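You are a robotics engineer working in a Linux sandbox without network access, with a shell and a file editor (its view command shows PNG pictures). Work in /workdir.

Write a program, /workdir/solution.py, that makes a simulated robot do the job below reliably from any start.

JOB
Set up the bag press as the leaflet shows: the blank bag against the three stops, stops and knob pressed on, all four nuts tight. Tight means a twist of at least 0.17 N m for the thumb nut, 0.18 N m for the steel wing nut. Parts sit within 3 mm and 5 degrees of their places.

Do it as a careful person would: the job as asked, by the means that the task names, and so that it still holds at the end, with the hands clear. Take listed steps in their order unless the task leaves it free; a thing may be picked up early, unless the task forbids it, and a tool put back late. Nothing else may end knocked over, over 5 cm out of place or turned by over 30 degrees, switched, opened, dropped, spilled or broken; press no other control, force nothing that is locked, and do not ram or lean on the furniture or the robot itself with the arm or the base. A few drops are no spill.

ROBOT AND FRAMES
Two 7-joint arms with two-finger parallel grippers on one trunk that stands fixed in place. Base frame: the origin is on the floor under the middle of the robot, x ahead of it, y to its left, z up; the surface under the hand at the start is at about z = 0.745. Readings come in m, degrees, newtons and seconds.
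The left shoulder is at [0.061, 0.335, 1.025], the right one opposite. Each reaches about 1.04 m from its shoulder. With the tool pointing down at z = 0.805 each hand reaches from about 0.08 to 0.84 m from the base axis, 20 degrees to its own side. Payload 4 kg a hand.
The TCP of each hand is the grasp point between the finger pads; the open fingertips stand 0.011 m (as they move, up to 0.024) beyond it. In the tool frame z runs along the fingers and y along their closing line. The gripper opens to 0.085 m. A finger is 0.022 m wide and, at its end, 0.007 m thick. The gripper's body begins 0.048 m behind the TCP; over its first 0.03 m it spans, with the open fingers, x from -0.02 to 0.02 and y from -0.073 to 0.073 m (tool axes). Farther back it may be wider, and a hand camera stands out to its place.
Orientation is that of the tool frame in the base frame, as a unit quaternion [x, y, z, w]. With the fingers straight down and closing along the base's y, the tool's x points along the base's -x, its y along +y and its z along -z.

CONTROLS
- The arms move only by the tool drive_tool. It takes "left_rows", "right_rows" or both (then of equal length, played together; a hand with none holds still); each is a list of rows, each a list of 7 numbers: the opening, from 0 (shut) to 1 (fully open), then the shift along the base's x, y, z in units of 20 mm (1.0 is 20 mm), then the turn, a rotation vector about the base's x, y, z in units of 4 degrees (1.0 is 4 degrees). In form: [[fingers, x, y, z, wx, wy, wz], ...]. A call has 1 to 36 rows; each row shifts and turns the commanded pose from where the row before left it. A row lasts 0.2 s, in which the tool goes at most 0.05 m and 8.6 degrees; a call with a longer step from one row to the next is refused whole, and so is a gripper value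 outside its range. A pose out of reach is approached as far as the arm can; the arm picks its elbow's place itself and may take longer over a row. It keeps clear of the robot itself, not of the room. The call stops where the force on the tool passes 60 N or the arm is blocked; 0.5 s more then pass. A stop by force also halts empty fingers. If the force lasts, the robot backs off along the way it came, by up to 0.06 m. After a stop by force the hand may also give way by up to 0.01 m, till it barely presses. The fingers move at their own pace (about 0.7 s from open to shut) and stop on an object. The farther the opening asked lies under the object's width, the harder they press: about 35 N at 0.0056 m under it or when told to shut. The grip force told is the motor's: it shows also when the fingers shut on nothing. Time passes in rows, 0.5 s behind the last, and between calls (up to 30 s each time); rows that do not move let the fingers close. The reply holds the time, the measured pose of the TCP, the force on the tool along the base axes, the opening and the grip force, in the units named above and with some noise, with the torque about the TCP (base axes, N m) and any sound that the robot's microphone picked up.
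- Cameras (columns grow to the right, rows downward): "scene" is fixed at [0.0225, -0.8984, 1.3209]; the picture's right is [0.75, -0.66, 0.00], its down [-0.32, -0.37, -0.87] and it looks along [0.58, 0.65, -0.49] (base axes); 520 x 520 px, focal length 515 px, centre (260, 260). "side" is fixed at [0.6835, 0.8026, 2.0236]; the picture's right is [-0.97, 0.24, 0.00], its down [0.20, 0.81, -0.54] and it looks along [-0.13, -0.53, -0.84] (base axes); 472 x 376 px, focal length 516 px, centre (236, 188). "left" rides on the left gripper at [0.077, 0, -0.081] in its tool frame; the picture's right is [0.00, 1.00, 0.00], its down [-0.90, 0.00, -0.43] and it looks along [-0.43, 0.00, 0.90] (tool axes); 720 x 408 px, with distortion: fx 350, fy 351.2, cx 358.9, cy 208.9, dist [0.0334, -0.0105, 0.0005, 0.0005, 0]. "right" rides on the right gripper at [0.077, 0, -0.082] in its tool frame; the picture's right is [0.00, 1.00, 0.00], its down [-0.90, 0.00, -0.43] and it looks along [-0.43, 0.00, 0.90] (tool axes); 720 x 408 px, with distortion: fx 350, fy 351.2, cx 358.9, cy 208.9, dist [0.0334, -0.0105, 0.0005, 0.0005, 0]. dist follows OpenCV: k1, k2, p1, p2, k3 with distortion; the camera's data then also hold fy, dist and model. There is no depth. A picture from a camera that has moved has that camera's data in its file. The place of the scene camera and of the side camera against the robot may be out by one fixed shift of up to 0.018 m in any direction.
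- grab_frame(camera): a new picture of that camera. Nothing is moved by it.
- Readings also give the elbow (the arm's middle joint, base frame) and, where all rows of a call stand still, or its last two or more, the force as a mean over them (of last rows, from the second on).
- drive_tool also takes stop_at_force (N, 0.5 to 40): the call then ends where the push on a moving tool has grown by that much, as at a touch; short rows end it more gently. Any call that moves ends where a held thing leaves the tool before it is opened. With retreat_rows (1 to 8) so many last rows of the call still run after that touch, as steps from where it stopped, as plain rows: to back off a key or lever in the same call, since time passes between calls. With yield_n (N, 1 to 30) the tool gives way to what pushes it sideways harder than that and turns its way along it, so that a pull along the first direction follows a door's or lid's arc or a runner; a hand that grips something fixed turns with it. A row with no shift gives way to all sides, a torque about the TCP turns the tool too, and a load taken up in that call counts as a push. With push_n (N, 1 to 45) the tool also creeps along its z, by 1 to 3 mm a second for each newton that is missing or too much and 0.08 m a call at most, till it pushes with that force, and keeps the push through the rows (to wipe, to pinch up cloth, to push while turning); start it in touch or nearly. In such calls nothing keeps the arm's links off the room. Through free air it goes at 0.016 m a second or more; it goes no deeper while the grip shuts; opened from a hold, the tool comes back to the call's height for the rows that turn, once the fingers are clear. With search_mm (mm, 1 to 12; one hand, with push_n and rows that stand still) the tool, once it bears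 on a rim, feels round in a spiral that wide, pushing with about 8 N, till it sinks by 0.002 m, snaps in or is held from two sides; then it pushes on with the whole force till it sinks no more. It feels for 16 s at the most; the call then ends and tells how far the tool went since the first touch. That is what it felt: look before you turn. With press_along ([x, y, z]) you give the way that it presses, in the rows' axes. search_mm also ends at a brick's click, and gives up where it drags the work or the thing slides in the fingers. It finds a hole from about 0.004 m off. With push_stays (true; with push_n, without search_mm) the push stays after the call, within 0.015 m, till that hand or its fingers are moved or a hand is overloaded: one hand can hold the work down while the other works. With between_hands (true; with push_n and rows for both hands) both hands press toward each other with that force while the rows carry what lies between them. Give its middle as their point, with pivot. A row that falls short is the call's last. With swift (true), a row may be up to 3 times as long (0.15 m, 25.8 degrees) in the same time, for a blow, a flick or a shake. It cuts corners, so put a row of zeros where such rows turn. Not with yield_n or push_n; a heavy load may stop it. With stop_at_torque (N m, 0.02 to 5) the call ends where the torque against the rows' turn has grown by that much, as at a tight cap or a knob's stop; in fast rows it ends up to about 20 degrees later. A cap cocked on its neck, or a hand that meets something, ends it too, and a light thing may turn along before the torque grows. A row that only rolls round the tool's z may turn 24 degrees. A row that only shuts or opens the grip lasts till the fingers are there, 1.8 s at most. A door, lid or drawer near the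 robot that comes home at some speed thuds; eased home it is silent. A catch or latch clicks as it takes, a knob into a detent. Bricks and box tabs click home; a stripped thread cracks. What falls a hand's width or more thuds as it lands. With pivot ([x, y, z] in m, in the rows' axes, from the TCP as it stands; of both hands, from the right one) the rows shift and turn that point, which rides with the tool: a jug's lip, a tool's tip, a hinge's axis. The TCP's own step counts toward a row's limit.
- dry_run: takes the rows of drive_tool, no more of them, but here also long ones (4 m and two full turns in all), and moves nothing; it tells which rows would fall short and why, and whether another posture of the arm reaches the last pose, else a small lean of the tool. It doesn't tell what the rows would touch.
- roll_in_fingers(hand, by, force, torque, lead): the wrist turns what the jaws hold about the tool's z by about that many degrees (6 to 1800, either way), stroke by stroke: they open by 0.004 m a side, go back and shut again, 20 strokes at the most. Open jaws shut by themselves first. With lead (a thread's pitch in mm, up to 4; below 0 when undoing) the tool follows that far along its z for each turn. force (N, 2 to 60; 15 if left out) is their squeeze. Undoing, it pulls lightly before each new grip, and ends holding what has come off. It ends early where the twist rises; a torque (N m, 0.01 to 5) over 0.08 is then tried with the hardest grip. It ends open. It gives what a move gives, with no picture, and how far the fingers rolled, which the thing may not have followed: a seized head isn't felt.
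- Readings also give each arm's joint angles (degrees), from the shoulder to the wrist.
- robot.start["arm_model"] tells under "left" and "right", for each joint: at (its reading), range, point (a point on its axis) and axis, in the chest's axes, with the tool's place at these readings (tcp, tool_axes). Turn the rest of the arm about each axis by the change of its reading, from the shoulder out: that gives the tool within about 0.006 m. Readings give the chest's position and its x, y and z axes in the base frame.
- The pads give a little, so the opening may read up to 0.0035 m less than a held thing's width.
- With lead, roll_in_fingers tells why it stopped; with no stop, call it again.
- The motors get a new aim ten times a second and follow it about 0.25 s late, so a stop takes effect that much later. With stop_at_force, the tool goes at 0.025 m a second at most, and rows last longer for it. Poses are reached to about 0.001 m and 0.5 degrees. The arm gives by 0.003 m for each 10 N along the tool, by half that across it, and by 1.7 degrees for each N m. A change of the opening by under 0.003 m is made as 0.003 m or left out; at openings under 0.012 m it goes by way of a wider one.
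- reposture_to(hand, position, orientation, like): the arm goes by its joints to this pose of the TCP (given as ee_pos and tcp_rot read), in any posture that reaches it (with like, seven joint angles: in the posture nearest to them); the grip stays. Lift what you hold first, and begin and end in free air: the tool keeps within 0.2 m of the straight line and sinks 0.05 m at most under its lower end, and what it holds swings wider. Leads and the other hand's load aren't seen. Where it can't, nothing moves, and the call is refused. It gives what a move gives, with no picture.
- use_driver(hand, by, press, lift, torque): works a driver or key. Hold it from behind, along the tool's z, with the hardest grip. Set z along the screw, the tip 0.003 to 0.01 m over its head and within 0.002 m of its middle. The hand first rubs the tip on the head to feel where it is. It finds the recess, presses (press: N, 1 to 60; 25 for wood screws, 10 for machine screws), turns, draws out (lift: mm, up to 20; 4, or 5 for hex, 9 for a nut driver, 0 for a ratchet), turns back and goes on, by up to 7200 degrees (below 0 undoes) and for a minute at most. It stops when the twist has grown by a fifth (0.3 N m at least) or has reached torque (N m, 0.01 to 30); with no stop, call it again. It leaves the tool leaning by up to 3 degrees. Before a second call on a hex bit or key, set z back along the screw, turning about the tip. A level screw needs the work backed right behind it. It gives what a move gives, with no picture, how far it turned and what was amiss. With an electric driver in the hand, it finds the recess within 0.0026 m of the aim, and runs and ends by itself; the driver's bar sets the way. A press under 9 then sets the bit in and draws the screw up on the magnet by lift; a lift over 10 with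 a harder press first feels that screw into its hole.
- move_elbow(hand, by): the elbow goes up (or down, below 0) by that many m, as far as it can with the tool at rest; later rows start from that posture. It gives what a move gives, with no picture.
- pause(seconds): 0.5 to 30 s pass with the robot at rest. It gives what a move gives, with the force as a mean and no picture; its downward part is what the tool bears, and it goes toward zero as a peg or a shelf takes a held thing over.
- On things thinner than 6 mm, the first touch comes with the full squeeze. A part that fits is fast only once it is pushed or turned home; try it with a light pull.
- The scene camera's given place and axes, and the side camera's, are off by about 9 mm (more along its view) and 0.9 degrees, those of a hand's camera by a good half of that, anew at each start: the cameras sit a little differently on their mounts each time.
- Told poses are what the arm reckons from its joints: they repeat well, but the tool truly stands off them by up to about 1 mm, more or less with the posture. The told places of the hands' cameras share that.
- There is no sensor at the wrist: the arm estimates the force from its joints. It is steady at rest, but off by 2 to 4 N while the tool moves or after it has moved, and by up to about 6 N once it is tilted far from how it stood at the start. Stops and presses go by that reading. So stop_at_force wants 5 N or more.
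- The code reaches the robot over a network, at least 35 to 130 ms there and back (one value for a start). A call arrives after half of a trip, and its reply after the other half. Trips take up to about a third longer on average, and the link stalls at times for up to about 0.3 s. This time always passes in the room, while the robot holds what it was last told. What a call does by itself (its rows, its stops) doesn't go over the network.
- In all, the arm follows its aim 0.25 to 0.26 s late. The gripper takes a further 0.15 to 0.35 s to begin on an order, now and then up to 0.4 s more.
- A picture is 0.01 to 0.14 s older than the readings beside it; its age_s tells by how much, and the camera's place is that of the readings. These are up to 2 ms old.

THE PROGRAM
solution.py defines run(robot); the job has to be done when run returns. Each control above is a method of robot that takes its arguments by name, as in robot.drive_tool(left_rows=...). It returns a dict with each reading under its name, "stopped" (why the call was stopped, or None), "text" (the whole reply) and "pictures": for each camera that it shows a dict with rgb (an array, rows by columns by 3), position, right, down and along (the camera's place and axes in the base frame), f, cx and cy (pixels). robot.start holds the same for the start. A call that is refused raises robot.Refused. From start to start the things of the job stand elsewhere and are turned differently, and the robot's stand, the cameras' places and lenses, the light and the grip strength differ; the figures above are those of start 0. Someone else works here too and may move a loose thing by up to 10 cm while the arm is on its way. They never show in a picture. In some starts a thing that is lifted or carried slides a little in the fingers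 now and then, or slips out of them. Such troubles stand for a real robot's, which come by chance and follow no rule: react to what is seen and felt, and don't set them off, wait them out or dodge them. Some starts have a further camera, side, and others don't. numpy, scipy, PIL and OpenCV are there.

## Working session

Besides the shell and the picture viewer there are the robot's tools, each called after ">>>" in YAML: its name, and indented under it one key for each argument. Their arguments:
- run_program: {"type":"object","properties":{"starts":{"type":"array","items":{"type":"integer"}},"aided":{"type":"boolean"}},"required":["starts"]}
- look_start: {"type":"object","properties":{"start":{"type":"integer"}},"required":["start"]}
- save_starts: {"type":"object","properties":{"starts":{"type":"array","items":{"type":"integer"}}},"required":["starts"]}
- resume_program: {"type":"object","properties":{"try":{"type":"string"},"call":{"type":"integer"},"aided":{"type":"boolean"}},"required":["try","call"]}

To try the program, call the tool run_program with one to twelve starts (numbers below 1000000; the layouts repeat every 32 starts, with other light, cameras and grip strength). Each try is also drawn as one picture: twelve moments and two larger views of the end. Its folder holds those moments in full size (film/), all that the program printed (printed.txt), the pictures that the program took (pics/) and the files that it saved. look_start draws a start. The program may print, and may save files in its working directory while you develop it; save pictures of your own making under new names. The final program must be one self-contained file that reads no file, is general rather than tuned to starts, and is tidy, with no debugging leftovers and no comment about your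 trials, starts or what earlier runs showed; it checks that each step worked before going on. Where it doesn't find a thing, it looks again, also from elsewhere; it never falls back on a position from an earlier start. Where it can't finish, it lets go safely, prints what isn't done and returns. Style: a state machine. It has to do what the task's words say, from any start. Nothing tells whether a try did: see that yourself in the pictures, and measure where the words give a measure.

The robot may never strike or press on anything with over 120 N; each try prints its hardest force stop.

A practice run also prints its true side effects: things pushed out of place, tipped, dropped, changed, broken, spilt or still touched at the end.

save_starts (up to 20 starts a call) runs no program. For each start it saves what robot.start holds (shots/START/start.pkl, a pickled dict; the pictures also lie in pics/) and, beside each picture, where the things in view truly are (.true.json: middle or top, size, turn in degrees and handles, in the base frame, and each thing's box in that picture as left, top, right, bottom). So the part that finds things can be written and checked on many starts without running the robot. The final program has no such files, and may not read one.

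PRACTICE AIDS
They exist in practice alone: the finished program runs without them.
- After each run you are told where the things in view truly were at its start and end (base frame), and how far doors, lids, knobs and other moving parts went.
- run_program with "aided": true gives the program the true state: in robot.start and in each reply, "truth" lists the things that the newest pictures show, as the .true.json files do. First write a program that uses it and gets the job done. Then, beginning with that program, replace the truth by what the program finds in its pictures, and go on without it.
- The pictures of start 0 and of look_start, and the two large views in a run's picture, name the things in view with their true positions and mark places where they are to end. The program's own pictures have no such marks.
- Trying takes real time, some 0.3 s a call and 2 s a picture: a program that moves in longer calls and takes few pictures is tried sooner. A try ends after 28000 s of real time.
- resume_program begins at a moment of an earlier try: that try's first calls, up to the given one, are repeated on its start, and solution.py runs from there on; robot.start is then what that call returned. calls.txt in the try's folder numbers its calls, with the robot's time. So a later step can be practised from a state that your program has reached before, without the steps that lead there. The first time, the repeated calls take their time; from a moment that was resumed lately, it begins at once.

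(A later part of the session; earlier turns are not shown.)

```bash
cd /workdir && cat src/a_geom.py src/b_shapes.py
```

```text
"""Sets up the bag press as its leaflet shows.

The program is a state machine.  Every state does one thing, checks the outcome
in the hand cameras' pictures or by touch, and names the state that follows.
Lengths are in metres and angles in degrees, unless a name says otherwise.
"""
import copy
import dataclasses
import functools
import itertools

import cv2
import numpy as np
from scipy import fft, sparse
from scipy.sparse.csgraph import connected_components
from scipy.sparse.linalg import spsolve
from scipy.spatial import ConvexHull
from scipy.spatial.distance import cdist
from scipy.spatial.transform import Rotation

MM = 1e-3
X, Y, Z = np.eye(3)
MAT_THICKNESS, PLATE_THICKNESS = 9 * MM, 18 * MM
BENCH_LEVEL = 0.745
MAT_LEVEL = BENCH_LEVEL + MAT_THICKNESS
PLATE_LEVEL = MAT_LEVEL + PLATE_THICKNESS


# ---------------------------------------------------------------- poses

def unit(v):
    return v / np.maximum(np.linalg.norm(v, axis=-1, keepdims=True), 1e-12)


def turn(axis, degrees):
    return Rotation.from_rotvec(np.radians(degrees) * np.asarray(axis, float)).as_matrix()


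def rotation_vector(matrix):
    return Rotation.from_matrix(matrix).as_rotvec(degrees=True)


def wrap(degrees, period=360.0):
    return (degrees + period / 2) % period - period / 2


def heading(v):
    return float(np.degrees(np.arctan2(v[1], v[0])))


def angle_between(a, b):
    return float(np.degrees(np.arccos(np.clip(unit(a) @ unit(b), -1, 1))))


def ramp(value, low, high):
    return np.clip((value - low) / (high - low), 0, 1)


class Pose:
    """A rigid motion; `a @ b` chains two of them and `a(points)` maps points."""

    def __init__(self, p=(0, 0, 0), R=np.eye(3)):
        self.p, self.R = np.array(p, float), np.array(R, float)

    def __matmul__(self, other):
        return Pose(self(other.p), self.R @ other.R)

    def __call__(self, points):
        return np.asarray(points, float) @ self.R.T + self.p

    @property
    def inv(self):
        return Pose(-self.p @ self.R, self.R.T)

    @property
    def yaw(self):
        return heading(self.R[:, 0])

    @property
    def tilt(self):
        return angle_between(self.R[:, 2], Z)

    def shifted(self, by):
        return Pose(self.p + by, self.R)

    def raised(self, by):
        return self.shifted(by * Z)

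    def turned(self, R, about):
        return Pose(about + R @ (self.p - about), R @ self.R)


def placed(x=0.0, y=0.0, z=0.0, yaw=0.0):
    return Pose((x, y, z), turn(Z, yaw))


# ---------------------------------------------------------------- shapes

def box(x0, x1, y0, y1, z0, z1):
    return np.array(list(itertools.product((x0, x1), (y0, y1), (z0, z1))), float)


def lathe(profile, at=(0, 0), sides=24, axes=(0, 1, 2)):
    """Corners of a turned body; the profile lists (radius, height)."""
    a = (np.arange(sides) + 0.5) * 2 * np.pi / sides
    points = np.zeros((len(profile) * sides, 3))
    points[:, axes] = np.vstack([np.c_[at[0] + r * np.cos(a), at[1] + r * np.sin(a), np.full(sides, h)]
                                 for r, h in profile])
    return points


def slab(outline, y0, y1):
    """Corners of a plate whose outline is drawn in x and z."""
    return np.array([(x, y, z) for x, z in outline for y in (y0, y1)], float)


def disc(centre, normal, radius):
    return np.array(centre, float) * MM, np.array(normal, float), radius * MM


class Shape:
    """A union of convex pieces (corners in mm) with round marks, such as holes, on its faces."""

    def __init__(self, pieces, marks=(), step=1.5):
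        self.pieces = [np.asarray(p) * MM for p in pieces]
        self.marks = marks
        self.corners = np.vstack(self.pieces)
        self.centre = (self.corners.min(0) + self.corners.max(0)) / 2
        self.radius = np.linalg.norm(self.corners - self.centre, axis=1).max()
        self.boxes = np.array([np.c_[p.min(0), p.max(0)].ravel() for p in self.pieces])
        hulls = [ConvexHull(p) for p in self.pieces]
        self.planes = [np.unique(h.equations.round(7), axis=0) for h in hulls]
        rows = [row for h in hulls for row in self._creases(h, step * MM)]
        rows = np.array(rows)
        rows = rows[self._is_crease(rows[:, :3], rows[:, 3:6], rows[:, 6:9])]
        rings = [row for mark in marks for row in self._ring(*mark)]
        self.is_mark = np.arange(len(rows) + len(rings)) >= len(rows)
        rows = np.vstack([rows] + rings)
        self.points, self.tangents, self.n1, self.n2 = (rows[:, i:i + 3] for i in (0, 3, 6, 9))
        self.weights = rows[:, 12] / (step * MM)
        self.smooth = ((self.n1 * self.n2).sum(1) > np.cos(np.radians(35))) & ~self.is_mark

    @staticmethod
    def _creases(hull, step):
        for i, (face, neighbours) in enumerate(zip(hull.simplices, hull.neighbors)):
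            for k, j in enumerate(neighbours):
                n1, n2 = hull.equations[i, :3], hull.equations[j, :3]
                if j > i and n1 @ n2 < 0.9999:
                    a, b = hull.points[np.delete(face, k)]
                    length = np.linalg.norm(b - a)
                    count = max(1, round(length / step))
                    for s in (np.arange(count) + 0.5) / count:
                        yield np.r_[a + s * (b - a), (b - a) / length, n1, n2, length / count]

    def _is_crease(self, points, tangents, normals):
        """Drops edges that are buried, or are mere seams between two pieces."""
        across = np.cross(tangents, normals)
        filled = np.zeros(len(points))
        for a in np.radians(np.arange(7.5, 360, 15)):
            filled += self.contains(points + 0.1 * MM * (np.cos(a) * normals + np.sin(a) * across))
        owners = sum((points @ p[:, :3].T + p[:, 3]).max(1) < 0.02 * MM for p in self.planes)
        return (owners == 1) | ((filled != 12) & (filled != 24))

    @staticmethod
    def _ring(centre, normal, radius):
        u = unit(np.cross(normal, (0.6, 0.7, 0.4)))
        v = np.cross(normal, u)
        for a in np.arange(16) * np.pi / 8:
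            out = np.cos(a) * u + np.sin(a) * v
            yield np.r_[centre + radius * out, np.cross(normal, out), normal, normal, 1.5 * MM]

    def gaps(self, points):
        """About how far the points lie outside; below zero inside."""
        return np.min([(points @ p[:, :3].T + p[:, 3]).max(1) for p in self.planes], 0)

    def contains(self, points, margin=0.0):
        return self.gaps(points) < margin

    def hides(self, points, eye, margin=-0.05 * MM):
        """Which of the points this shape hides from the eye (both in its own frame)."""
        hidden = np.zeros(len(points), bool)
        for p in self.planes:
            here = points @ p[:, :3].T + p[:, 3] - margin
            rate = p[:, :3] @ eye + p[:, 3] - margin - here
            t = -here / np.where(np.abs(rate) < 1e-12, 1e-12, rate)
            enter = np.where(rate < 0, t, 0).max(1)
            leave = np.where(rate >= 0, t, 1).min(1)
            hidden |= np.maximum(enter, 0) < np.minimum(leave, 1)
        return hidden

    def visible(self, eye):
        """Indices of the edge points that show as edges from the eye."""
        sight = unit(eye - self.points)
        a, b = (sight * self.n1).sum(1), (sight * self.n2).sum(1)
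        shown = np.flatnonzero(np.where(self.smooth, a * b < 0, np.maximum(a, b) > np.where(self.is_mark, 0.3, 0.02)))
        return shown[~self.hides(self.points[shown], eye)]


# ---------------------------------------------------------------- pictures

class View:
    """A picture with its camera; `mount` corrects the camera's told place and `grey` its colour cast."""

    def __init__(self, picture, mount=Pose(), grey=np.ones(3)):
        axes = np.array([picture["right"], picture["down"], picture["along"]], float).T
        self.told = Pose(picture["position"], Rotation.from_matrix(axes).as_matrix())
        self.pose = self.told @ mount
        self.rgb = np.ascontiguousarray(picture["rgb"])
        self.focal = np.array([picture["f"], picture.get("fy", picture["f"])])
        self.middle = np.array([picture["cx"], picture["cy"]])
        self.dist = np.array(picture.get("dist", np.zeros(5)), float)
        self.size = np.array(self.rgb.shape[1::-1])
        self.smooth = cv2.GaussianBlur(self.rgb.astype(np.float32), (0, 0), 0.7)
        self.grey = grey
        self.blockers, self.surfaces, self.tones = [], [], {}

    def project(self, points):
        local = (np.asarray(points, float) - self.pose.p) @ self.pose.R
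        depth = np.maximum(local[..., 2], 1e-3)
        x, y = np.clip(local[..., 0] / depth, -2, 2), np.clip(local[..., 1] / depth, -2, 2)
        k1, k2, p1, p2, _ = self.dist
        r2 = np.minimum(x * x + y * y, 3)
        gain = 1 + k1 * r2 + k2 * r2 * r2
        return np.stack([x * gain + 2 * p1 * x * y + p2 * (r2 + 2 * x * x),
                         y * gain + 2 * p2 * x * y + p1 * (r2 + 2 * y * y)], -1) * self.focal + self.middle

    def normalised(self, pixels):
        K = np.array([[self.focal[0], 0, self.middle[0]], [0, self.focal[1], self.middle[1]], [0, 0, 1]])
        return cv2.undistortPoints(np.array(pixels, float).reshape(-1, 1, 2), K, self.dist).reshape(-1, 2)

    def on_level(self, pixels, z):
        n = self.normalised(pixels)
        rays = np.c_[n, np.ones(len(n))] @ self.pose.R.T
        return self.pose.p + rays * ((z - self.pose.p[2]) / np.minimum(rays[:, 2], -1e-3))[:, None]

    def within(self, pixels, border=3):
        return ((pixels > border) & (pixels < self.size - 1 - border)).all(-1)

    def among(self, things):
        """The same view, knowing that these things may stand in the way."""
        view = copy.copy(self)
        view.blockers = self.blockers + [(thing.shape, thing.pose, -0.3 * MM) for thing in things]
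        view.__dict__.pop("open_area", None)
        return view

    def hidden(self, points):
        hidden = np.zeros(len(points), bool)
        sight = unit(points - self.pose.p)
        for shape, pose, margin in self.blockers:
            offset = pose(shape.centre) - self.pose.p
            near = np.flatnonzero(offset @ offset - (sight @ offset) ** 2 < (shape.radius + MM) ** 2)
            if len(near):
                back = pose.inv
                hidden[near] |= shape.hides(back(points[near]), back(self.pose.p), margin)
        return hidden

    def sees(self, points, border=3):
        """Which points lie in the picture and behind none of the known things in the way."""
        return self.within(self.project(points), border) & ~self.hidden(points)

    def coarse_points(self, z):
        """Where the rays through every fourth pixel meet this level."""
        grid = np.stack(np.meshgrid(*(np.arange(1.5, n, 4) for n in self.size)), -1)
        return self.on_level(grid.reshape(-1, 2), z), grid.shape[:2]

    def open_area(self):
        """The pixels in which no known thing covers the bench."""
        points, shape = self.coarse_points(BENCH_LEVEL + 0.01)
        covered = cv2.dilate(self.hidden(points).reshape(shape).astype(np.uint8), np.ones((3, 3), np.uint8))
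        return 1 - cv2.resize(covered, tuple(self.size), interpolation=cv2.INTER_NEAREST)

    def sample(self, pixels, image=None):
        pixels = pixels.astype(np.float32)
        return cv2.remap(self.smooth if image is None else image, pixels[..., 0], pixels[..., 1],
                         cv2.INTER_LINEAR, borderMode=cv2.BORDER_REPLICATE)

    def surroundings(self):
        """The colour of the bare surface round each pixel: a median over the surface that the pixel shows."""
        small = cv2.resize(self.rgb, tuple(self.size // 4), interpolation=cv2.INTER_AREA)
        surface = np.zeros(small.shape[:2], int)
        for number, thing in enumerate(self.surfaces, 1):
            points = thing.pose.inv(self.coarse_points(thing.pose.p[2] - 0.1 * MM)[0])
            surface[thing.shape.contains(points).reshape(surface.shape)] = number
        neutral = (np.indices(surface.shape).sum(0) % 2 * 255).astype(np.uint8)[..., None]
        around = small.copy()
        for number in np.unique(surface):
            counted = (surface == number) & (self.open_area[::4, ::4] > 0)
            around[surface == number] = cv2.medianBlur(np.where(counted[..., None], small, neutral), 31)[surface == number]
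        return cv2.resize(around, tuple(self.size), interpolation=cv2.INTER_NEAREST)

    def likeness(self, tone):
        """How much each pixel looks like this colour, from 0 to 1."""
        if not self.tones:
            r, g, b = (self.smooth / self.grey + 6).astype(np.float32).transpose(2, 0, 1)
            top, low = np.maximum(np.maximum(r, g), b), np.minimum(np.minimum(r, g), b)
            around = (self.surroundings() / self.grey + 6).astype(np.float32)
            lift = top / around.max(2)
            plain = ramp(low / top, 0.74, 0.86)
            paler = ramp(low / top - around.min(2) / around.max(2), 0.08, 0.18)
            white = plain * np.maximum(ramp(lift, 1.06, 1.22), paler * ramp(lift, 0.7, 0.9))
            shade = (r + g + b) / around.sum(2)
            black = ramp(low / top, 0.62, 0.76) * np.maximum(ramp(shade, 0.82, 0.66), paler * ramp(shade, 1.05, 0.9))
            self.tones.update(
                yellow=ramp((np.minimum(r, g) - b) / top, 0.3, 0.42),
                orange=ramp((r - b) / r, 0.58, 0.7) * ramp((r - g) / r, 0.2, 0.3) * ramp((g - b) / r, 0.1, 0.2),
                red=ramp((r - g) / r, 0.27, 0.38) * ramp((g - b) / r, 0.2, 0.1),
                green=ramp((g - r) / g, 0.08, 0.18),
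                blue=ramp((b - r) / b, 0.16, 0.3) * ramp((b - g) / b, 0.02, 0.1),
                wood=ramp((r - b) / r, 0.12, 0.24) * ramp((r - g) / r, 0.02, 0.08),
                steel=np.maximum(np.maximum(white, plain * paler), 0.6 * black), black=black, white=white, plain=plain)
        return self.tones[tone]

    def silhouette(self, shape, pose, origin, size):
        mask = np.zeros((size, size), np.float32)
        for piece in shape.pieces:
            pixels = np.round((self.project(pose(piece)) - origin) * 8).astype(np.int32)
            cv2.fillConvexPoly(mask, cv2.convexHull(pixels), 1, cv2.LINE_8, 3)
        return mask


# ---------------------------------------------------------------- fitting shapes to edges

EDGE_CONTRAST = 0.06


def shown_edges(view, shape, pose):
    """The shape's visible edge points: indices, places, pixels and normals in the picture."""
    index = shape.visible(pose.inv(view.pose.p))
    index = index[view.sees(pose(shape.points[index]))]
    points = pose(shape.points[index])
    pixels = view.project(points)
    along = unit(view.project(points + 0.1 * MM * shape.tangents[index] @ pose.R.T) - pixels)
    return index, points, pixels, along[:, ::-1] * (1, -1)


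def edge_offsets(view, pixels, normals, reach):
    """Looks across each expected edge: how far off the real one lies, and its contrast."""
    steps = np.arange(-reach - 1.5, reach + 1.6, 0.5)
    line = pixels[:, None] + steps[:, None] * normals[:, None]
    along = (normals[:, ::-1] * (1, -1))[:, None]
    profile = sum(view.sample(line + k * along) for k in (-1, 0, 1)) / 3
    slope = np.linalg.norm(profile[:, 2:] - profile[:, :-2], axis=2) / np.sqrt(3)
    slope /= profile.mean((1, 2))[:, None] + 20
    steps = steps[2:-2]
    before, mid, after = slope[:, :-2], slope[:, 1:-1], slope[:, 2:]
    merit = mid / (mid + EDGE_CONTRAST) * np.exp(-0.5 * (steps / reach) ** 2) * ((mid >= before) & (mid > after))
    row, best = np.arange(len(mid)), merit.argmax(1)
    before, mid, after = before[row, best], mid[row, best], after[row, best]
    fine = 0.25 * (after - before) / np.maximum(2 * mid - before - after, 1e-6)
    return steps[best] + np.clip(fine, -0.25, 0.25), mid * (merit[row, best] > 0)


def edge_support(views, shape, pose):
    """How much of the shape's edges the pictures bear out, and how much of them they should show."""
    good = total = 0.0
    for view in views:
        index, _, pixels, normals = shown_edges(view, shape, pose)
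        if len(index):
            offset, contrast = edge_offsets(view, pixels, normals, 2)
            merit = contrast ** 2 / (contrast ** 2 + (0.5 * EDGE_CONTRAST) ** 2) * np.exp(-0.5 * (offset / 0.8) ** 2)
            good += merit @ shape.weights[index]
            total += shape.weights[index].sum()
    return good, total


def edge_score(views, shape, pose):
    good, total = edge_support(views, shape, pose)
    return good / (total + 3)


def fit(views, shape, pose, slack, reaches=(6, 4, 3, 2, 2), axes=np.eye(3), anchor=None):
    """Moves the shape onto the edges in the pictures.

    `slack` tells how far it may stray from the anchor: mm along the three axes, degrees about them.
    """
    anchor = anchor or pose
    stiffness = 1 / (np.array(slack, float) * np.r_[[MM] * 3, [np.pi / 180] * 3]) ** 2
    for reach in reaches:
        centre = pose(shape.centre)
        rates, offsets, weights = [], [], []
        for view in views:
            index, points, pixels, normals = shown_edges(view, shape, pose)
            if len(index):
                offset, contrast = edge_offsets(view, pixels, normals, reach)
                rate = np.stack([((view.project(points + 1e-5 * a) - pixels) * normals).sum(1) for a in np.eye(3)], 1) / 1e-5
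                rates.append(np.c_[rate @ axes, np.cross(points - centre, rate) @ axes])
                offsets.append(offset)
                weights.append(shape.weights[index] * contrast ** 2 / (contrast ** 2 + EDGE_CONTRAST ** 2))
        if not rates:
            break
        J, offset, weight = np.vstack(rates), np.concatenate(offsets), np.concatenate(weights)
        strayed = np.r_[(centre - anchor(shape.centre)) @ axes, np.radians(rotation_vector(pose.R @ anchor.R.T)) @ axes]
        step = np.zeros(6)
        for scale in reach * np.array([0.7, 0.4, 0.25, 0.25]):
            w = weight / (1 + ((offset - J @ step) / scale) ** 2) ** 2
            step = np.linalg.solve(J.T @ (J * w[:, None]) + np.diag(stiffness), J.T @ (w * offset) - stiffness * strayed)
        pose = pose.turned(Rotation.from_rotvec(axes @ step[3:]).as_matrix(), centre).shifted(axes @ step[:3])
    return pose


# ---------------------------------------------------------------- the things, measured in mm

def pin(x, y, radius, top, foot=0.0):
    return lathe([(radius, foot), (radius, top - 2.2), (radius - 1.2, top)], (x, y), 16)


def trough(length, width, height, inner_length, inner_width, y=0.0):
    a, b, c, d = length / 2, width / 2, inner_length / 2, inner_width / 2
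    return [box(-a, a, y - b, y - d, 0, height), box(-a, a, y + d, y + b, 0, height),
            box(-a, -c, y - d, y + d, 0, height), box(c, a, y - d, y + d, 0, height)]


def bores(places, bottom, top, radius):
    return [disc((x, y, z), normal, radius) for x, y in places for z, normal in ((top, Z), (bottom, -Z))]


# The plate's frame lies in the middle of its top: x to the robot's right, y away from the robot.
STOP_PINS = [(-135, 1.3), (-122, -68.2), (122, -68.2)]
REST_PLACES = [(-83, -103.7), (83, -103.7)]
HINGE_STUDS = [(-118, 122.5), (118, 122.5)]
SLOT_Y = -138
PLATE_PINS = ([pin(x, y, 3, 9) for x, y in STOP_PINS]
              + [pin(x + dx, y, 2.5, 14) for x, y in REST_PLACES for dx in (-8, 8)]
              + [pin(x, y + dy, 2.9, top) for x, y in HINGE_STUDS for dy, top in ((0, 40), (17, 28))])
PLATE_BODY = [box(-146, 146, -150.4, 150.4, -18, 0)] + trough(126, 22, 18, 114, 8.6, SLOT_Y)
PLATE_SHAPE = Shape(PLATE_BODY, step=3)
PINS_SHAPE = Shape(PLATE_PINS, step=2)

WING = [(6, 3.9), (14.5, 8.6), (19.7, 18), (17, 23), (10, 21), (5.7, 12)]
BAR_STUDS = [(-55, 8), (55, 8)]
BAR_PINS = [pin(x, y, 2.9, 44, 22) for x, y in BAR_STUDS]
SCREEN_PINS = [pin(0, -85, 3, 29, 20)]

STOP_SHAPE = Shape([lathe([(8.9, 0), (8.9, 17.8)])], [disc((0, 0, 0), -Z, 3)])
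REST_SHAPE = Shape([box(-16, 16, -8, 8, 0, 22), box(-16, 16, 8, 25, 0, 3)], bores([(-8, 0), (8, 0)], 0, 22, 2.8))
BLOCK_SHAPE = Shape([box(-12, 12, -11.5, 25.5, 0, 21), box(-12, 12, -20.7, -11.5, 0, 10),
                     box(-12, 12, -30.5, -20.7, 0, 21)], bores([(0, 0), (0, 17)], 0, 21, 3.3))
KEEPER_SHAPE = Shape([box(-12, 12, -31, 25, 0, 9)], bores([(0, 0), (0, 17)], 0, 9, 3.3))
THUMB_NUT_SHAPE = Shape([lathe([(11.8, 5.2), (11.8, 16)]), lathe([(6, 0), (6, 5.2)])], bores([(0, 0)], 0, 16, 3.1))
JAW_SHAPE = Shape([box(-12, 12, -26, 14, 0, 8.3), box(-12, 12, 8.6, 14, -8.3, 0)], bores([(0, 0)], 0, 8.3, 3.3))
WING_NUT_SHAPE = Shape([lathe([(7.5, 0), (7.5, 12)]), slab(WING, -1.7, 1.7), slab([(-x, z) for x, z in WING], -1.7, 1.7)],
                       bores([(0, 0)], 0, 12, 3))
KNOB_SHAPE = Shape([lathe([(10, 12), (12, 14), (12, 23.7), (11.3, 25.3), (9.7, 26)]), lathe([(7, 0), (7, 12)])],
                   [disc((0, 0, 0), -Z, 3)])
BAR_SHAPE = Shape([box(-105, 105, 0, 16, 0, 22), box(-105, 105, -20, 0, 0, 3), box(-105, -101, -20, 0, 3, 12),
                   box(101, 105, -20, 0, 3, 12), lathe([(3, -129), (3, 129)], (8.3, 13.8), 16, (1, 2, 0))] + BAR_PINS, step=2.5)
SCREEN_SHAPE = Shape(trough(200, 190, 20, 160, 150) + [box(-80, 80, -75, 75, 0, 0.5)] + SCREEN_PINS, step=3)
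SQUEEGEE_SHAPE = Shape([box(-55, 55, -8.6, 8.6, 26, 65.6), box(-56, 56, -3, 3, 0, 26)], step=2.5)
BAG_SHAPE = Shape([box(-145, 110, -57.5, 57.5, 0, 1), box(123, 145, -57.5, 57.5, 0, 1),
                   box(110, 123, -57.5, -27, 0, 1), box(110, 123, 27, 57.5, 0, 1)], step=3)
HOLDER_SHAPE = Shape(trough(128, 22, 17, 116, 8.4), step=2.5)
BAG_STAND_SHAPE = Shape([box(-70, 70, -10.6, 10.6, 0, 21)], step=2.5)
MAT_SHAPE = Shape([box(-468.5, 468.5, -282.5, 282.5, -9, 0)], step=8)
LEAFLET_SHAPE = Shape([np.array([(x, y + dy, z) for x in (-210, 210) for y, z in ((0, 3), (148, 259)) for dy in (0, 1)])], step=6)
EASEL_SHAPE = Shape([np.array([(x, y, z) for x in (-210, 210) for y, z in ((-2, 0), (148, 260), (200, 260), (200, 0))])], step=6)

# The hand, in the tool's frame.
DOWN = np.diag([1.0, -1.0, -1.0])
FULL_OPENING = 0.085
CAMERA_PLACE = np.array([0.077, 0, -0.081])
SHOULDER = np.array([0.061, 0.335, 1.025])
UPPER_ARM, FOREARM, WRIST_BEHIND = 0.42, 0.3143, 0.3095
PALM = [(-19, 19, -42, 42, -100, -47), (-38, 38, -38, 38, -330, -98), (35, 101, -15, 15, -122, -80),
        (-55, -30, -15, 15, -122, -80), (35, 83, -50, 50, -165, -139), (-55, 55, -55, 55, -365, -255)]


def fingertip(opening):
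    """How far the fingertips stand beyond the TCP."""
    return (np.sqrt(57.2 ** 2 - (opening / MM / 2 - 6.5) ** 2) - 33.0) * MM


def hand_boxes(opening, least=None):
    """Boxes (x0, x1, y0, y1, z0, z1) round the hand as it shuts from this opening to the least: fingers first."""
    least = opening if least is None else least
    f, g, tip = least / MM / 2, opening / MM / 2, fingertip(least) / MM
    half = [(-7.5, 7.5, f, g + 6.5, tip - 38, tip), (-11, 11, f, g + 6.5, tip - 38, tip - 2),
            (-10, 10, g + 6.5, g + 13.5, tip - 38, tip - 6.5), (-19, 19, f - 2, g + 34, -100, tip - 36),
            (-14, 14, 0, max(68, g + 34), -100, tip - 62)]
    mirrored = [[b, (b[0], b[1], -b[3], -b[2], b[4], b[5])] for b in half]
    return np.array([b for pair in mirrored for b in pair] + PALM) * MM


def box_corners(boxes):
    return boxes[:, list(itertools.product((0, 1), (2, 3), (4, 5)))].reshape(-1, 3)


def box_gaps(points, boxes):
    """How far each point lies outside the nearest box."""
    points = points[..., None, :]
    outside = np.maximum(np.maximum(boxes[:, 0::2] - points, points - boxes[:, 1::2]), 0)
    return np.sqrt((outside * outside).sum(-1).min(-1))


@functools.cache
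def pad_shape(opening_mm):
    """Both finger pads: a carrier with a layer of rubber on it."""
    g, tip = opening_mm / 2, fingertip(opening_mm * MM) / MM
    edge = [(6.35 + 4.65 * np.cos(a), tip - 4.65 + 4.65 * np.sin(a)) for a in np.linspace(0, np.pi / 2, 5)] + [(11, tip - 37.1)]
    edge += [(-x, z) for x, z in edge]
    return Shape([slab(edge, side * (g + inner), side * (g + outer))
                  for side in (1, -1) for inner, outer in ((0.1, 1.45), (1.65, 6.65))])


@functools.cache
def finger_shape(opening_mm):
    """All of the fingers that the hand's own camera can see."""
    boxes = hand_boxes(opening_mm * MM)[4:8] / MM
    return Shape([p / MM for p in pad_shape(opening_mm).pieces] + [box(*b) for b in boxes], step=20)
```

```bash
cd /workdir && cat src/b_things.py src/c_arm.py
```

```text
# ---------------------------------------------------------------- kinds of things

ROUND = [placed(yaw=yaw) for yaw in range(0, 360, 15)]
TWO_WAYS = [Pose(), placed(yaw=180)]


class Kind:
    """A kind of thing: its shape, its pieces' colours, and the motions that leave it the same.

    A pinch is a way to grip it: the middle between the pads, the closing line, the width (mm) and a cost.
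    The fingers may take it askew by one of its skews; it then swings square to them as it is lifted.
    """

    def __init__(self, name, shape, tones, pinches=(), same=(Pose(),), count=1, skews=(0,)):
        self.name, self.shape, self.pinches, self.same, self.count, self.skews = name, shape, pinches, same, count, skews
        self.tone = tones[0]
        self.spots = [(tone, *self._face_spots(piece))
                      for tone, piece in zip(itertools.chain(tones, itertools.repeat(tones[-1])), shape.pieces) if tone]

    def _face_spots(self, piece):
        """Points spread over a piece's bare faces, with their normals."""
        hull, random = ConvexHull(piece), np.random.default_rng(0)
        a, b, c = piece[hull.simplices].transpose(1, 0, 2)
        area = np.linalg.norm(np.cross(b - a, c - a), axis=1)
        face = random.choice(len(area), int(np.clip(area.sum() / (8 * MM) ** 2, 6, 80)), p=area / area.sum())
        points = np.einsum("nk,nkd->nd", random.dirichlet((1, 1, 1), len(face)), piece[hull.simplices[face]])
        normals = hull.equations[face, :3]
        bare = ~self.shape.contains(points + 0.2 * MM * normals)
        for centre, _, radius in self.shape.marks:
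            bare &= np.linalg.norm(points - centre, axis=1) > radius + MM
        return points[bare], normals[bare]

    def lying(self, downs, apart):
        """It on the level z = 0 with its middle over the origin, once for each distinct one of its own directions down."""
        found = []
        for down in downs:
            if all(angle_between(same.R @ down, -pose.R[2]) > apart for same in self.same for pose in found):
                R = Rotation.align_vectors([-Z], [down])[0].as_matrix()
                found.append(Pose(np.r_[-(R @ self.shape.centre)[:2], -(self.shape.corners @ R[2]).min()], R))
        return found

    def restings(self):
        """The ways in which it stays lying on a level surface; upright comes first."""
        low, high = self.shape.corners.min(0), self.shape.corners.max(0)
        inside = low + (high - low) * np.random.default_rng(0).random((4000, 3))
        corners = self.shape.corners - inside[self.shape.contains(inside)].mean(0)
        downs = []
        for *down, height in sorted(np.unique(ConvexHull(corners).equations.round(6), axis=0), key=lambda plane: plane[2]):
            foot = self.lying([np.array(down)], 0)[0].R @ corners[corners @ down + height > -0.05 * MM].T
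            if ConvexHull(foot[:2].T, qhull_options="QJ").equations[:, 2].max() < 0.03 * height:
                downs.append(np.array(down))
        return self.lying(downs, 9)

    def holds(self):
        return Grasps(self, False)

    def takes(self):
        return Grasps(self, True) if any(self.skews) else self.holds

    def leanings(self):
        """All the other ways in which it may lie when something props it up."""
        return self.lying(unit(np.random.default_rng(0).normal(size=(300, 3))), 24)


class Grasps:
    """All poses of the tool, in a thing's frame, at which the fingers hold one of its pinches, or else take it."""

    def __init__(self, kind, taking):
        found = []
        for middle, axis, width, cost in kind.pinches:
            across, middle = Z if axis[2] == 0 else np.cross(axis, X), np.array(middle) * MM
            for side, angle, depth in itertools.product((1, -1), range(0, 360, 5), (0, 2.5, 5, 8, 11)):
                along = turn(axis, angle) @ -across
                tool = Pose(middle + (depth * MM - fingertip(width * MM)) * along, np.c_[np.cross(side * axis, along), side * axis, along])
                if box_gaps(tool.inv(kind.shape.points[::2]), hand_boxes((width + 4) * MM)).min() > 1.2 * MM:
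                    for skew in kind.skews:
                        pose = tool.turned(turn(tool.R[:, 0], skew * taking), middle)
                        found.append((pose.p, pose.R, (width + abs(skew * taking) / 3) * MM, cost + 1.2 * ((depth - 9) / 9) ** 2 + abs(skew) / 6))
        self.p, self.R, self.width, self.cost = map(np.array, zip(*found))

    def __getitem__(self, index):
        return Pose(self.p[index], self.R[index])

    def at(self, poses):
        """The tool's places and rotations, by grasp and by pose of the thing."""
        p, R = np.array([pose.p for pose in poses]), np.array([pose.R for pose in poses])
        return p + np.einsum("sij,gj->gsi", R, self.p), R @ self.R[:, None]


class Thing:
    def __init__(self, kind, pose, rating=0.0):
        self.kind, self.shape, self.pose, self.rating = kind, kind.shape, pose, rating
        self.seated, self.evidence, self.troubles, self.in_hand = False, 0.0, 0, None

    @property
    def place(self):
        return self.pose(self.shape.centre)


PLATE = Kind("plate", PLATE_SHAPE, ["green", "wood"])
PINS = Kind("plate's pins", PINS_SHAPE, [None])
MAT = Kind("mat", MAT_SHAPE, ["plain"])
LEAFLET = Kind("leaflet", LEAFLET_SHAPE, ["plain"])
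EASEL = Kind("leaflet's easel", EASEL_SHAPE, [None])
HOLDER = Kind("holder", HOLDER_SHAPE, ["wood"])
BAG_STAND = Kind("bag's stand", BAG_STAND_SHAPE, ["wood"])
STOP = Kind("stop", STOP_SHAPE, ["yellow"], [((0, 0, 10), X, 17.8, 0)], ROUND, 3)
REST = Kind("rest", REST_SHAPE, ["white"], [((0, 0, 13), X, 32, 0), ((0, 0, 13), Y, 16, 0.2), ((0, 0, 11), Z, 22, 0.5)], count=2)
BLOCK = Kind("hinge block", BLOCK_SHAPE, ["blue"],
             [((0, 6, 12), X, 24, 0), ((0, -2.5, 12), Y, 56, 0.6), ((0, 7, 10.5), Z, 21, 0.5)], count=2)
BAR = Kind("hinge bar", BAR_SHAPE, ["plain"], [((0, 8, 14), Y, 16, 0), ((0, 8, 11), Z, 22, 0.5)], skews=(0, -6, 6, -12, 12, -16, 16))
KEEPER = Kind("keeper", KEEPER_SHAPE, ["black"],
              [((0, 7, 4.5), X, 24, 0), ((0, -12, 4.5), X, 24, 0.5), ((0, -3, 4.5), Y, 56, 0.6), ((0, -3, 4.5), Z, 9, 0.5)],
              [Pose(), Pose((0, 0, 9 * MM), turn(Y, 180))], 2)
THUMB_NUT = Kind("thumb nut", THUMB_NUT_SHAPE, ["yellow"], [((0, 0, 10.6), X, 23.4, 0)], ROUND, 2)
BAG = Kind("bag", BAG_SHAPE, ["plain"], [((x, 47, 0.5), Z, 4, abs(x) / 150) for x in (-80, -40, 0, 40)], skews=(0, -4, 4, -8, 8))
SCREEN = Kind("screen", SCREEN_SHAPE, ["wood"] * 4 + ["green", None],
              [((-90, 0, 12), X, 20, 0), ((90, 0, 12), X, 20, 0), ((0, 85, 12), Y, 20, 0.3)])
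JAW = Kind("jaw", JAW_SHAPE, ["red"], [((0, -2, 4.2), X, 24, 0), ((0, -6, 4.2), Y, 40, 0.6), ((0, -10, 4.2), Z, 8.3, 0.5)], count=2)
WING_NUT = Kind("wing nut", WING_NUT_SHAPE, ["steel"], [((0, 0, 8), Y, 15, 0), ((0, 0, 17), X, 39.4, 1)], TWO_WAYS, 2)
KNOB = Kind("knob", KNOB_SHAPE, ["black"], [((0, 0, 19), X, 24, 0)], ROUND)
SQUEEGEE = Kind("squeegee", SQUEEGEE_SHAPE, ["wood", "orange"],
                [((0, 0, 55), Y, 17.2, 0), ((40, 0, 50), Y, 17.2, 0.7), ((25, 0, 32.8), Z, 65.6, 0.5)], TWO_WAYS)
SMALL_KINDS = [STOP, REST, BLOCK, KEEPER, THUMB_NUT, JAW, WING_NUT, KNOB]
LOOSE_KINDS = [BAG, SCREEN, SQUEEGEE, HOLDER, BAR] + SMALL_KINDS


def lookalikes(tone):
    return [kind for kind in SMALL_KINDS if kind.tone == tone or {kind.tone, tone} == {"white", "steel"}]


# ---------------------------------------------------------------- the arms

def tool_rotation(yaw, lean=(0, 0, 0)):
    """The tool pointing down with its camera toward the yaw, then leant by a level rotation vector."""
    return Rotation.from_rotvec(lean, degrees=True).as_matrix() @ turn(Z, yaw) @ DOWN


def yaw_and_lean(R):
    lean = unit(np.cross(-Z, R[:, 2])) * angle_between(-Z, R[:, 2])
    return heading(Rotation.from_rotvec(lean, degrees=True).inv().apply(R[:, 0])), lean


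def distance(a, b):
    """One figure for how far two poses lie apart: a degree counts as a millimetre."""
    return np.linalg.norm(a.p - b.p) + np.linalg.norm(rotation_vector(a.R @ b.R.T)) * MM


class Arm:
    """One arm with its gripper and its camera."""

    def __init__(self, robot, side):
        self.robot, self.side = robot, side
        self.outward = -Y if side == "right" else Y
        self.shoulder = SHOULDER * (1, self.outward[1], 1)
        self.read(robot.start)
        self.aim, self.yaw = self.pose, yaw_and_lean(self.pose.R)[0]
        self.asked_opening = self.opening
        self.told_camera = self.pose.inv @ View(robot.start["pictures"][side]).told
        self.mount, self.grey = Pose(), np.ones(3)

    def read(self, reply):
        def value(name):
            return np.array(reply[f"{self.side}_{name}"], float)

        self.reply = reply
        self.pose = Pose(value("ee_pos"), Rotation.from_quat(value("tcp_rot")).as_matrix())
        self.opening, self.force, self.torque = float(value("opening")), value("contact_force"), value("ft_torque")
        self.elbow = value("elbow")

    def posture(self, p, R):
        """With the elbow upright: the wrist's distance from the shoulder, and its twist, bend and winding."""
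        def signed(a, b, about):
            return np.degrees(np.arctan2((np.cross(a, b) * about).sum(-1), (a * b).sum(-1)))

        along = R[..., 2]
        reach = p - WRIST_BEHIND * along - self.shoulder
        span = np.linalg.norm(reach, axis=-1, keepdims=True)
        elbow_axis = unit(np.cross(Z, reach))
        cosine = np.clip((span ** 2 + FOREARM ** 2 - UPPER_ARM ** 2) / (2 * span * FOREARM), -1, 1)
        forearm = (cosine * reach - np.sqrt(1 - cosine ** 2) * np.cross(reach, elbow_axis)) / span
        hinge = unit(np.cross(forearm, along))
        return span[..., 0], signed(elbow_axis, hinge, forearm), signed(forearm, along, hinge), signed(hinge, -R[..., 1], -along)

    def strain(self, p, R):
        """How awkward these poses are for the arm: 0 where it is at ease, infinite out of its reach."""
        span, twist, bend, wind = self.posture(p, R)
        strain = (ramp(span, 0.7, 0.726) + ramp(span, 0.3, 0.255) + 2 * ramp(bend, 22, 8) + ramp(bend, 100, 112)
                  + ramp(np.abs(twist), 60, 115) + 0.3 * ramp(np.abs(wind), 90, 155) + 2 * ramp(np.abs(wind), 155, 180))
        return np.where((span > 0.255) & (span < 0.726) & (bend < 112) & (np.abs(twist) < 115), strain, np.inf)

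    def winding(self, pose, yaw):
        """How far the wrist is wound at this pose with this unwrapped yaw."""
        plain = yaw - heading(pose.p - WRIST_BEHIND * pose.R[:, 2] - self.shoulder)
        return plain + np.clip(wrap(self.posture(pose.p, pose.R)[3] - plain), -60, 60)

    def course(self, waypoints, pace=0.045, swing=8.0):
        """Poses from the aim through the waypoints, a row apart, each with its unwrapped yaw."""
        here, yaw = self.aim, self.yaw
        steps = []
        for there in waypoints:
            lean = yaw_and_lean(here.R)[1]
            new_yaw, new_lean = yaw_and_lean(there.R)
            new_yaw = yaw + wrap(new_yaw - yaw)
            if np.linalg.norm(there.p - here.p) > 0.1 or abs(new_yaw - yaw) > 20:
                new_yaw -= 360 * round(self.winding(there, new_yaw) / 360)
            sweep = abs(new_yaw - yaw) + np.linalg.norm(new_lean - lean)
            count = int(np.ceil(max(np.linalg.norm(there.p - here.p) / pace, sweep / swing, 1e-6)))
            for s in np.arange(1, count + 1) / count:
                part_yaw = yaw + s * (new_yaw - yaw)
                steps.append((Pose(here.p + s * (there.p - here.p), tool_rotation(part_yaw, lean + s * (new_lean - lean))), part_yaw))
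            here, yaw = there, new_yaw
        return steps

    def rows(self, poses):
        return [[float(np.clip(self.asked_opening / FULL_OPENING, 0, 1)), *((b.p - a.p) / 0.02).tolist(),
                 *(rotation_vector(b.R @ a.R.T) / 4).tolist()] for a, b in zip([self.aim] + poses, poses)]

    def drive(self, rows, **options):
        self.read(self.robot.drive_tool(**{f"{self.side}_rows": rows}, **options))
        return self.reply["stopped"]

    def take_pose_as_aim(self):
        """After a call that ended elsewhere than planned: the last joint tells which way the wrist is wound."""
        self.aim, self.yaw = self.pose, yaw_and_lean(self.pose.R)[0]
        self.yaw += 360 * round((self.reply[f"{self.side}_joint angles"][6] - self.winding(self.pose, self.yaw)) / 360)

    def move(self, *waypoints, opening=None, pace=0.045, swing=8.0, **options):
        """Goes through the waypoints; tells whether it got there without a stop."""
        if opening is not None:
            self.asked_opening = opening
        steps = self.course(waypoints, pace, swing)
        for first in range(0, len(steps), 36):
            chunk = steps[first:first + 36]
            if self.drive(self.rows([pose for pose, _ in chunk]), **options):
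                self.take_pose_as_aim()
                return False
            self.aim, self.yaw = chunk[-1]
        miss = distance(self.aim, self.pose)
        if miss > 4 * MM:
            self.take_pose_as_aim()
        return miss < 4 * MM

    def set_opening(self, opening):
        self.asked_opening = opening
        self.drive(self.rows([self.aim]))

    def feel_down(self, force):
        """Presses down, and feels round in a spiral where it bears on a rim."""
        self.drive(self.rows([self.aim] * 2), push_n=force, search_mm=4, press_along=[0, 0, -1])
        self.take_pose_as_aim()

    def raise_elbow(self):
        """Brings the elbow back upright if it has swung aside."""
        reach = self.pose.p - WRIST_BEHIND * self.pose.R[:, 2] - self.shoulder
        along = unit(reach)
        bulge = self.elbow - self.shoulder - along * (along @ (self.elbow - self.shoulder))
        upright = unit(Z - along * along[2]) * np.linalg.norm(bulge)
        if angle_between(bulge, upright) > 25 and upright[2] - bulge[2] > 0.012:
            self.read(self.robot.move_elbow(hand=self.side, by=float(upright[2] - bulge[2])))

    def unwind(self):
        """From free air, goes by its joints to an easy posture high over the bench."""
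        home = Pose(self.shoulder + (0.36, 0, 0.09), DOWN)
        self.read(self.robot.reposture_to(hand=self.side, position=home.p.tolist(), like=[0, 15, 0, 85, 0, 80, 0],
                                          orientation=Rotation.from_matrix(home.R).as_quat().tolist()))
        self.aim, self.yaw = home, 0.0

    def picture(self):
        return self.robot.grab_frame(camera=self.side)["pictures"][self.side]

    def view(self, picture, opening=None):
        view = View(picture, self.mount, self.grey)
        view.hand = view.told @ self.told_camera.inv
        view.blockers = [(finger_shape(round((opening or self.opening) / MM)), view.hand, 0.6 * MM)]
        return view

    def look(self):
        return self.view(self.picture())
```

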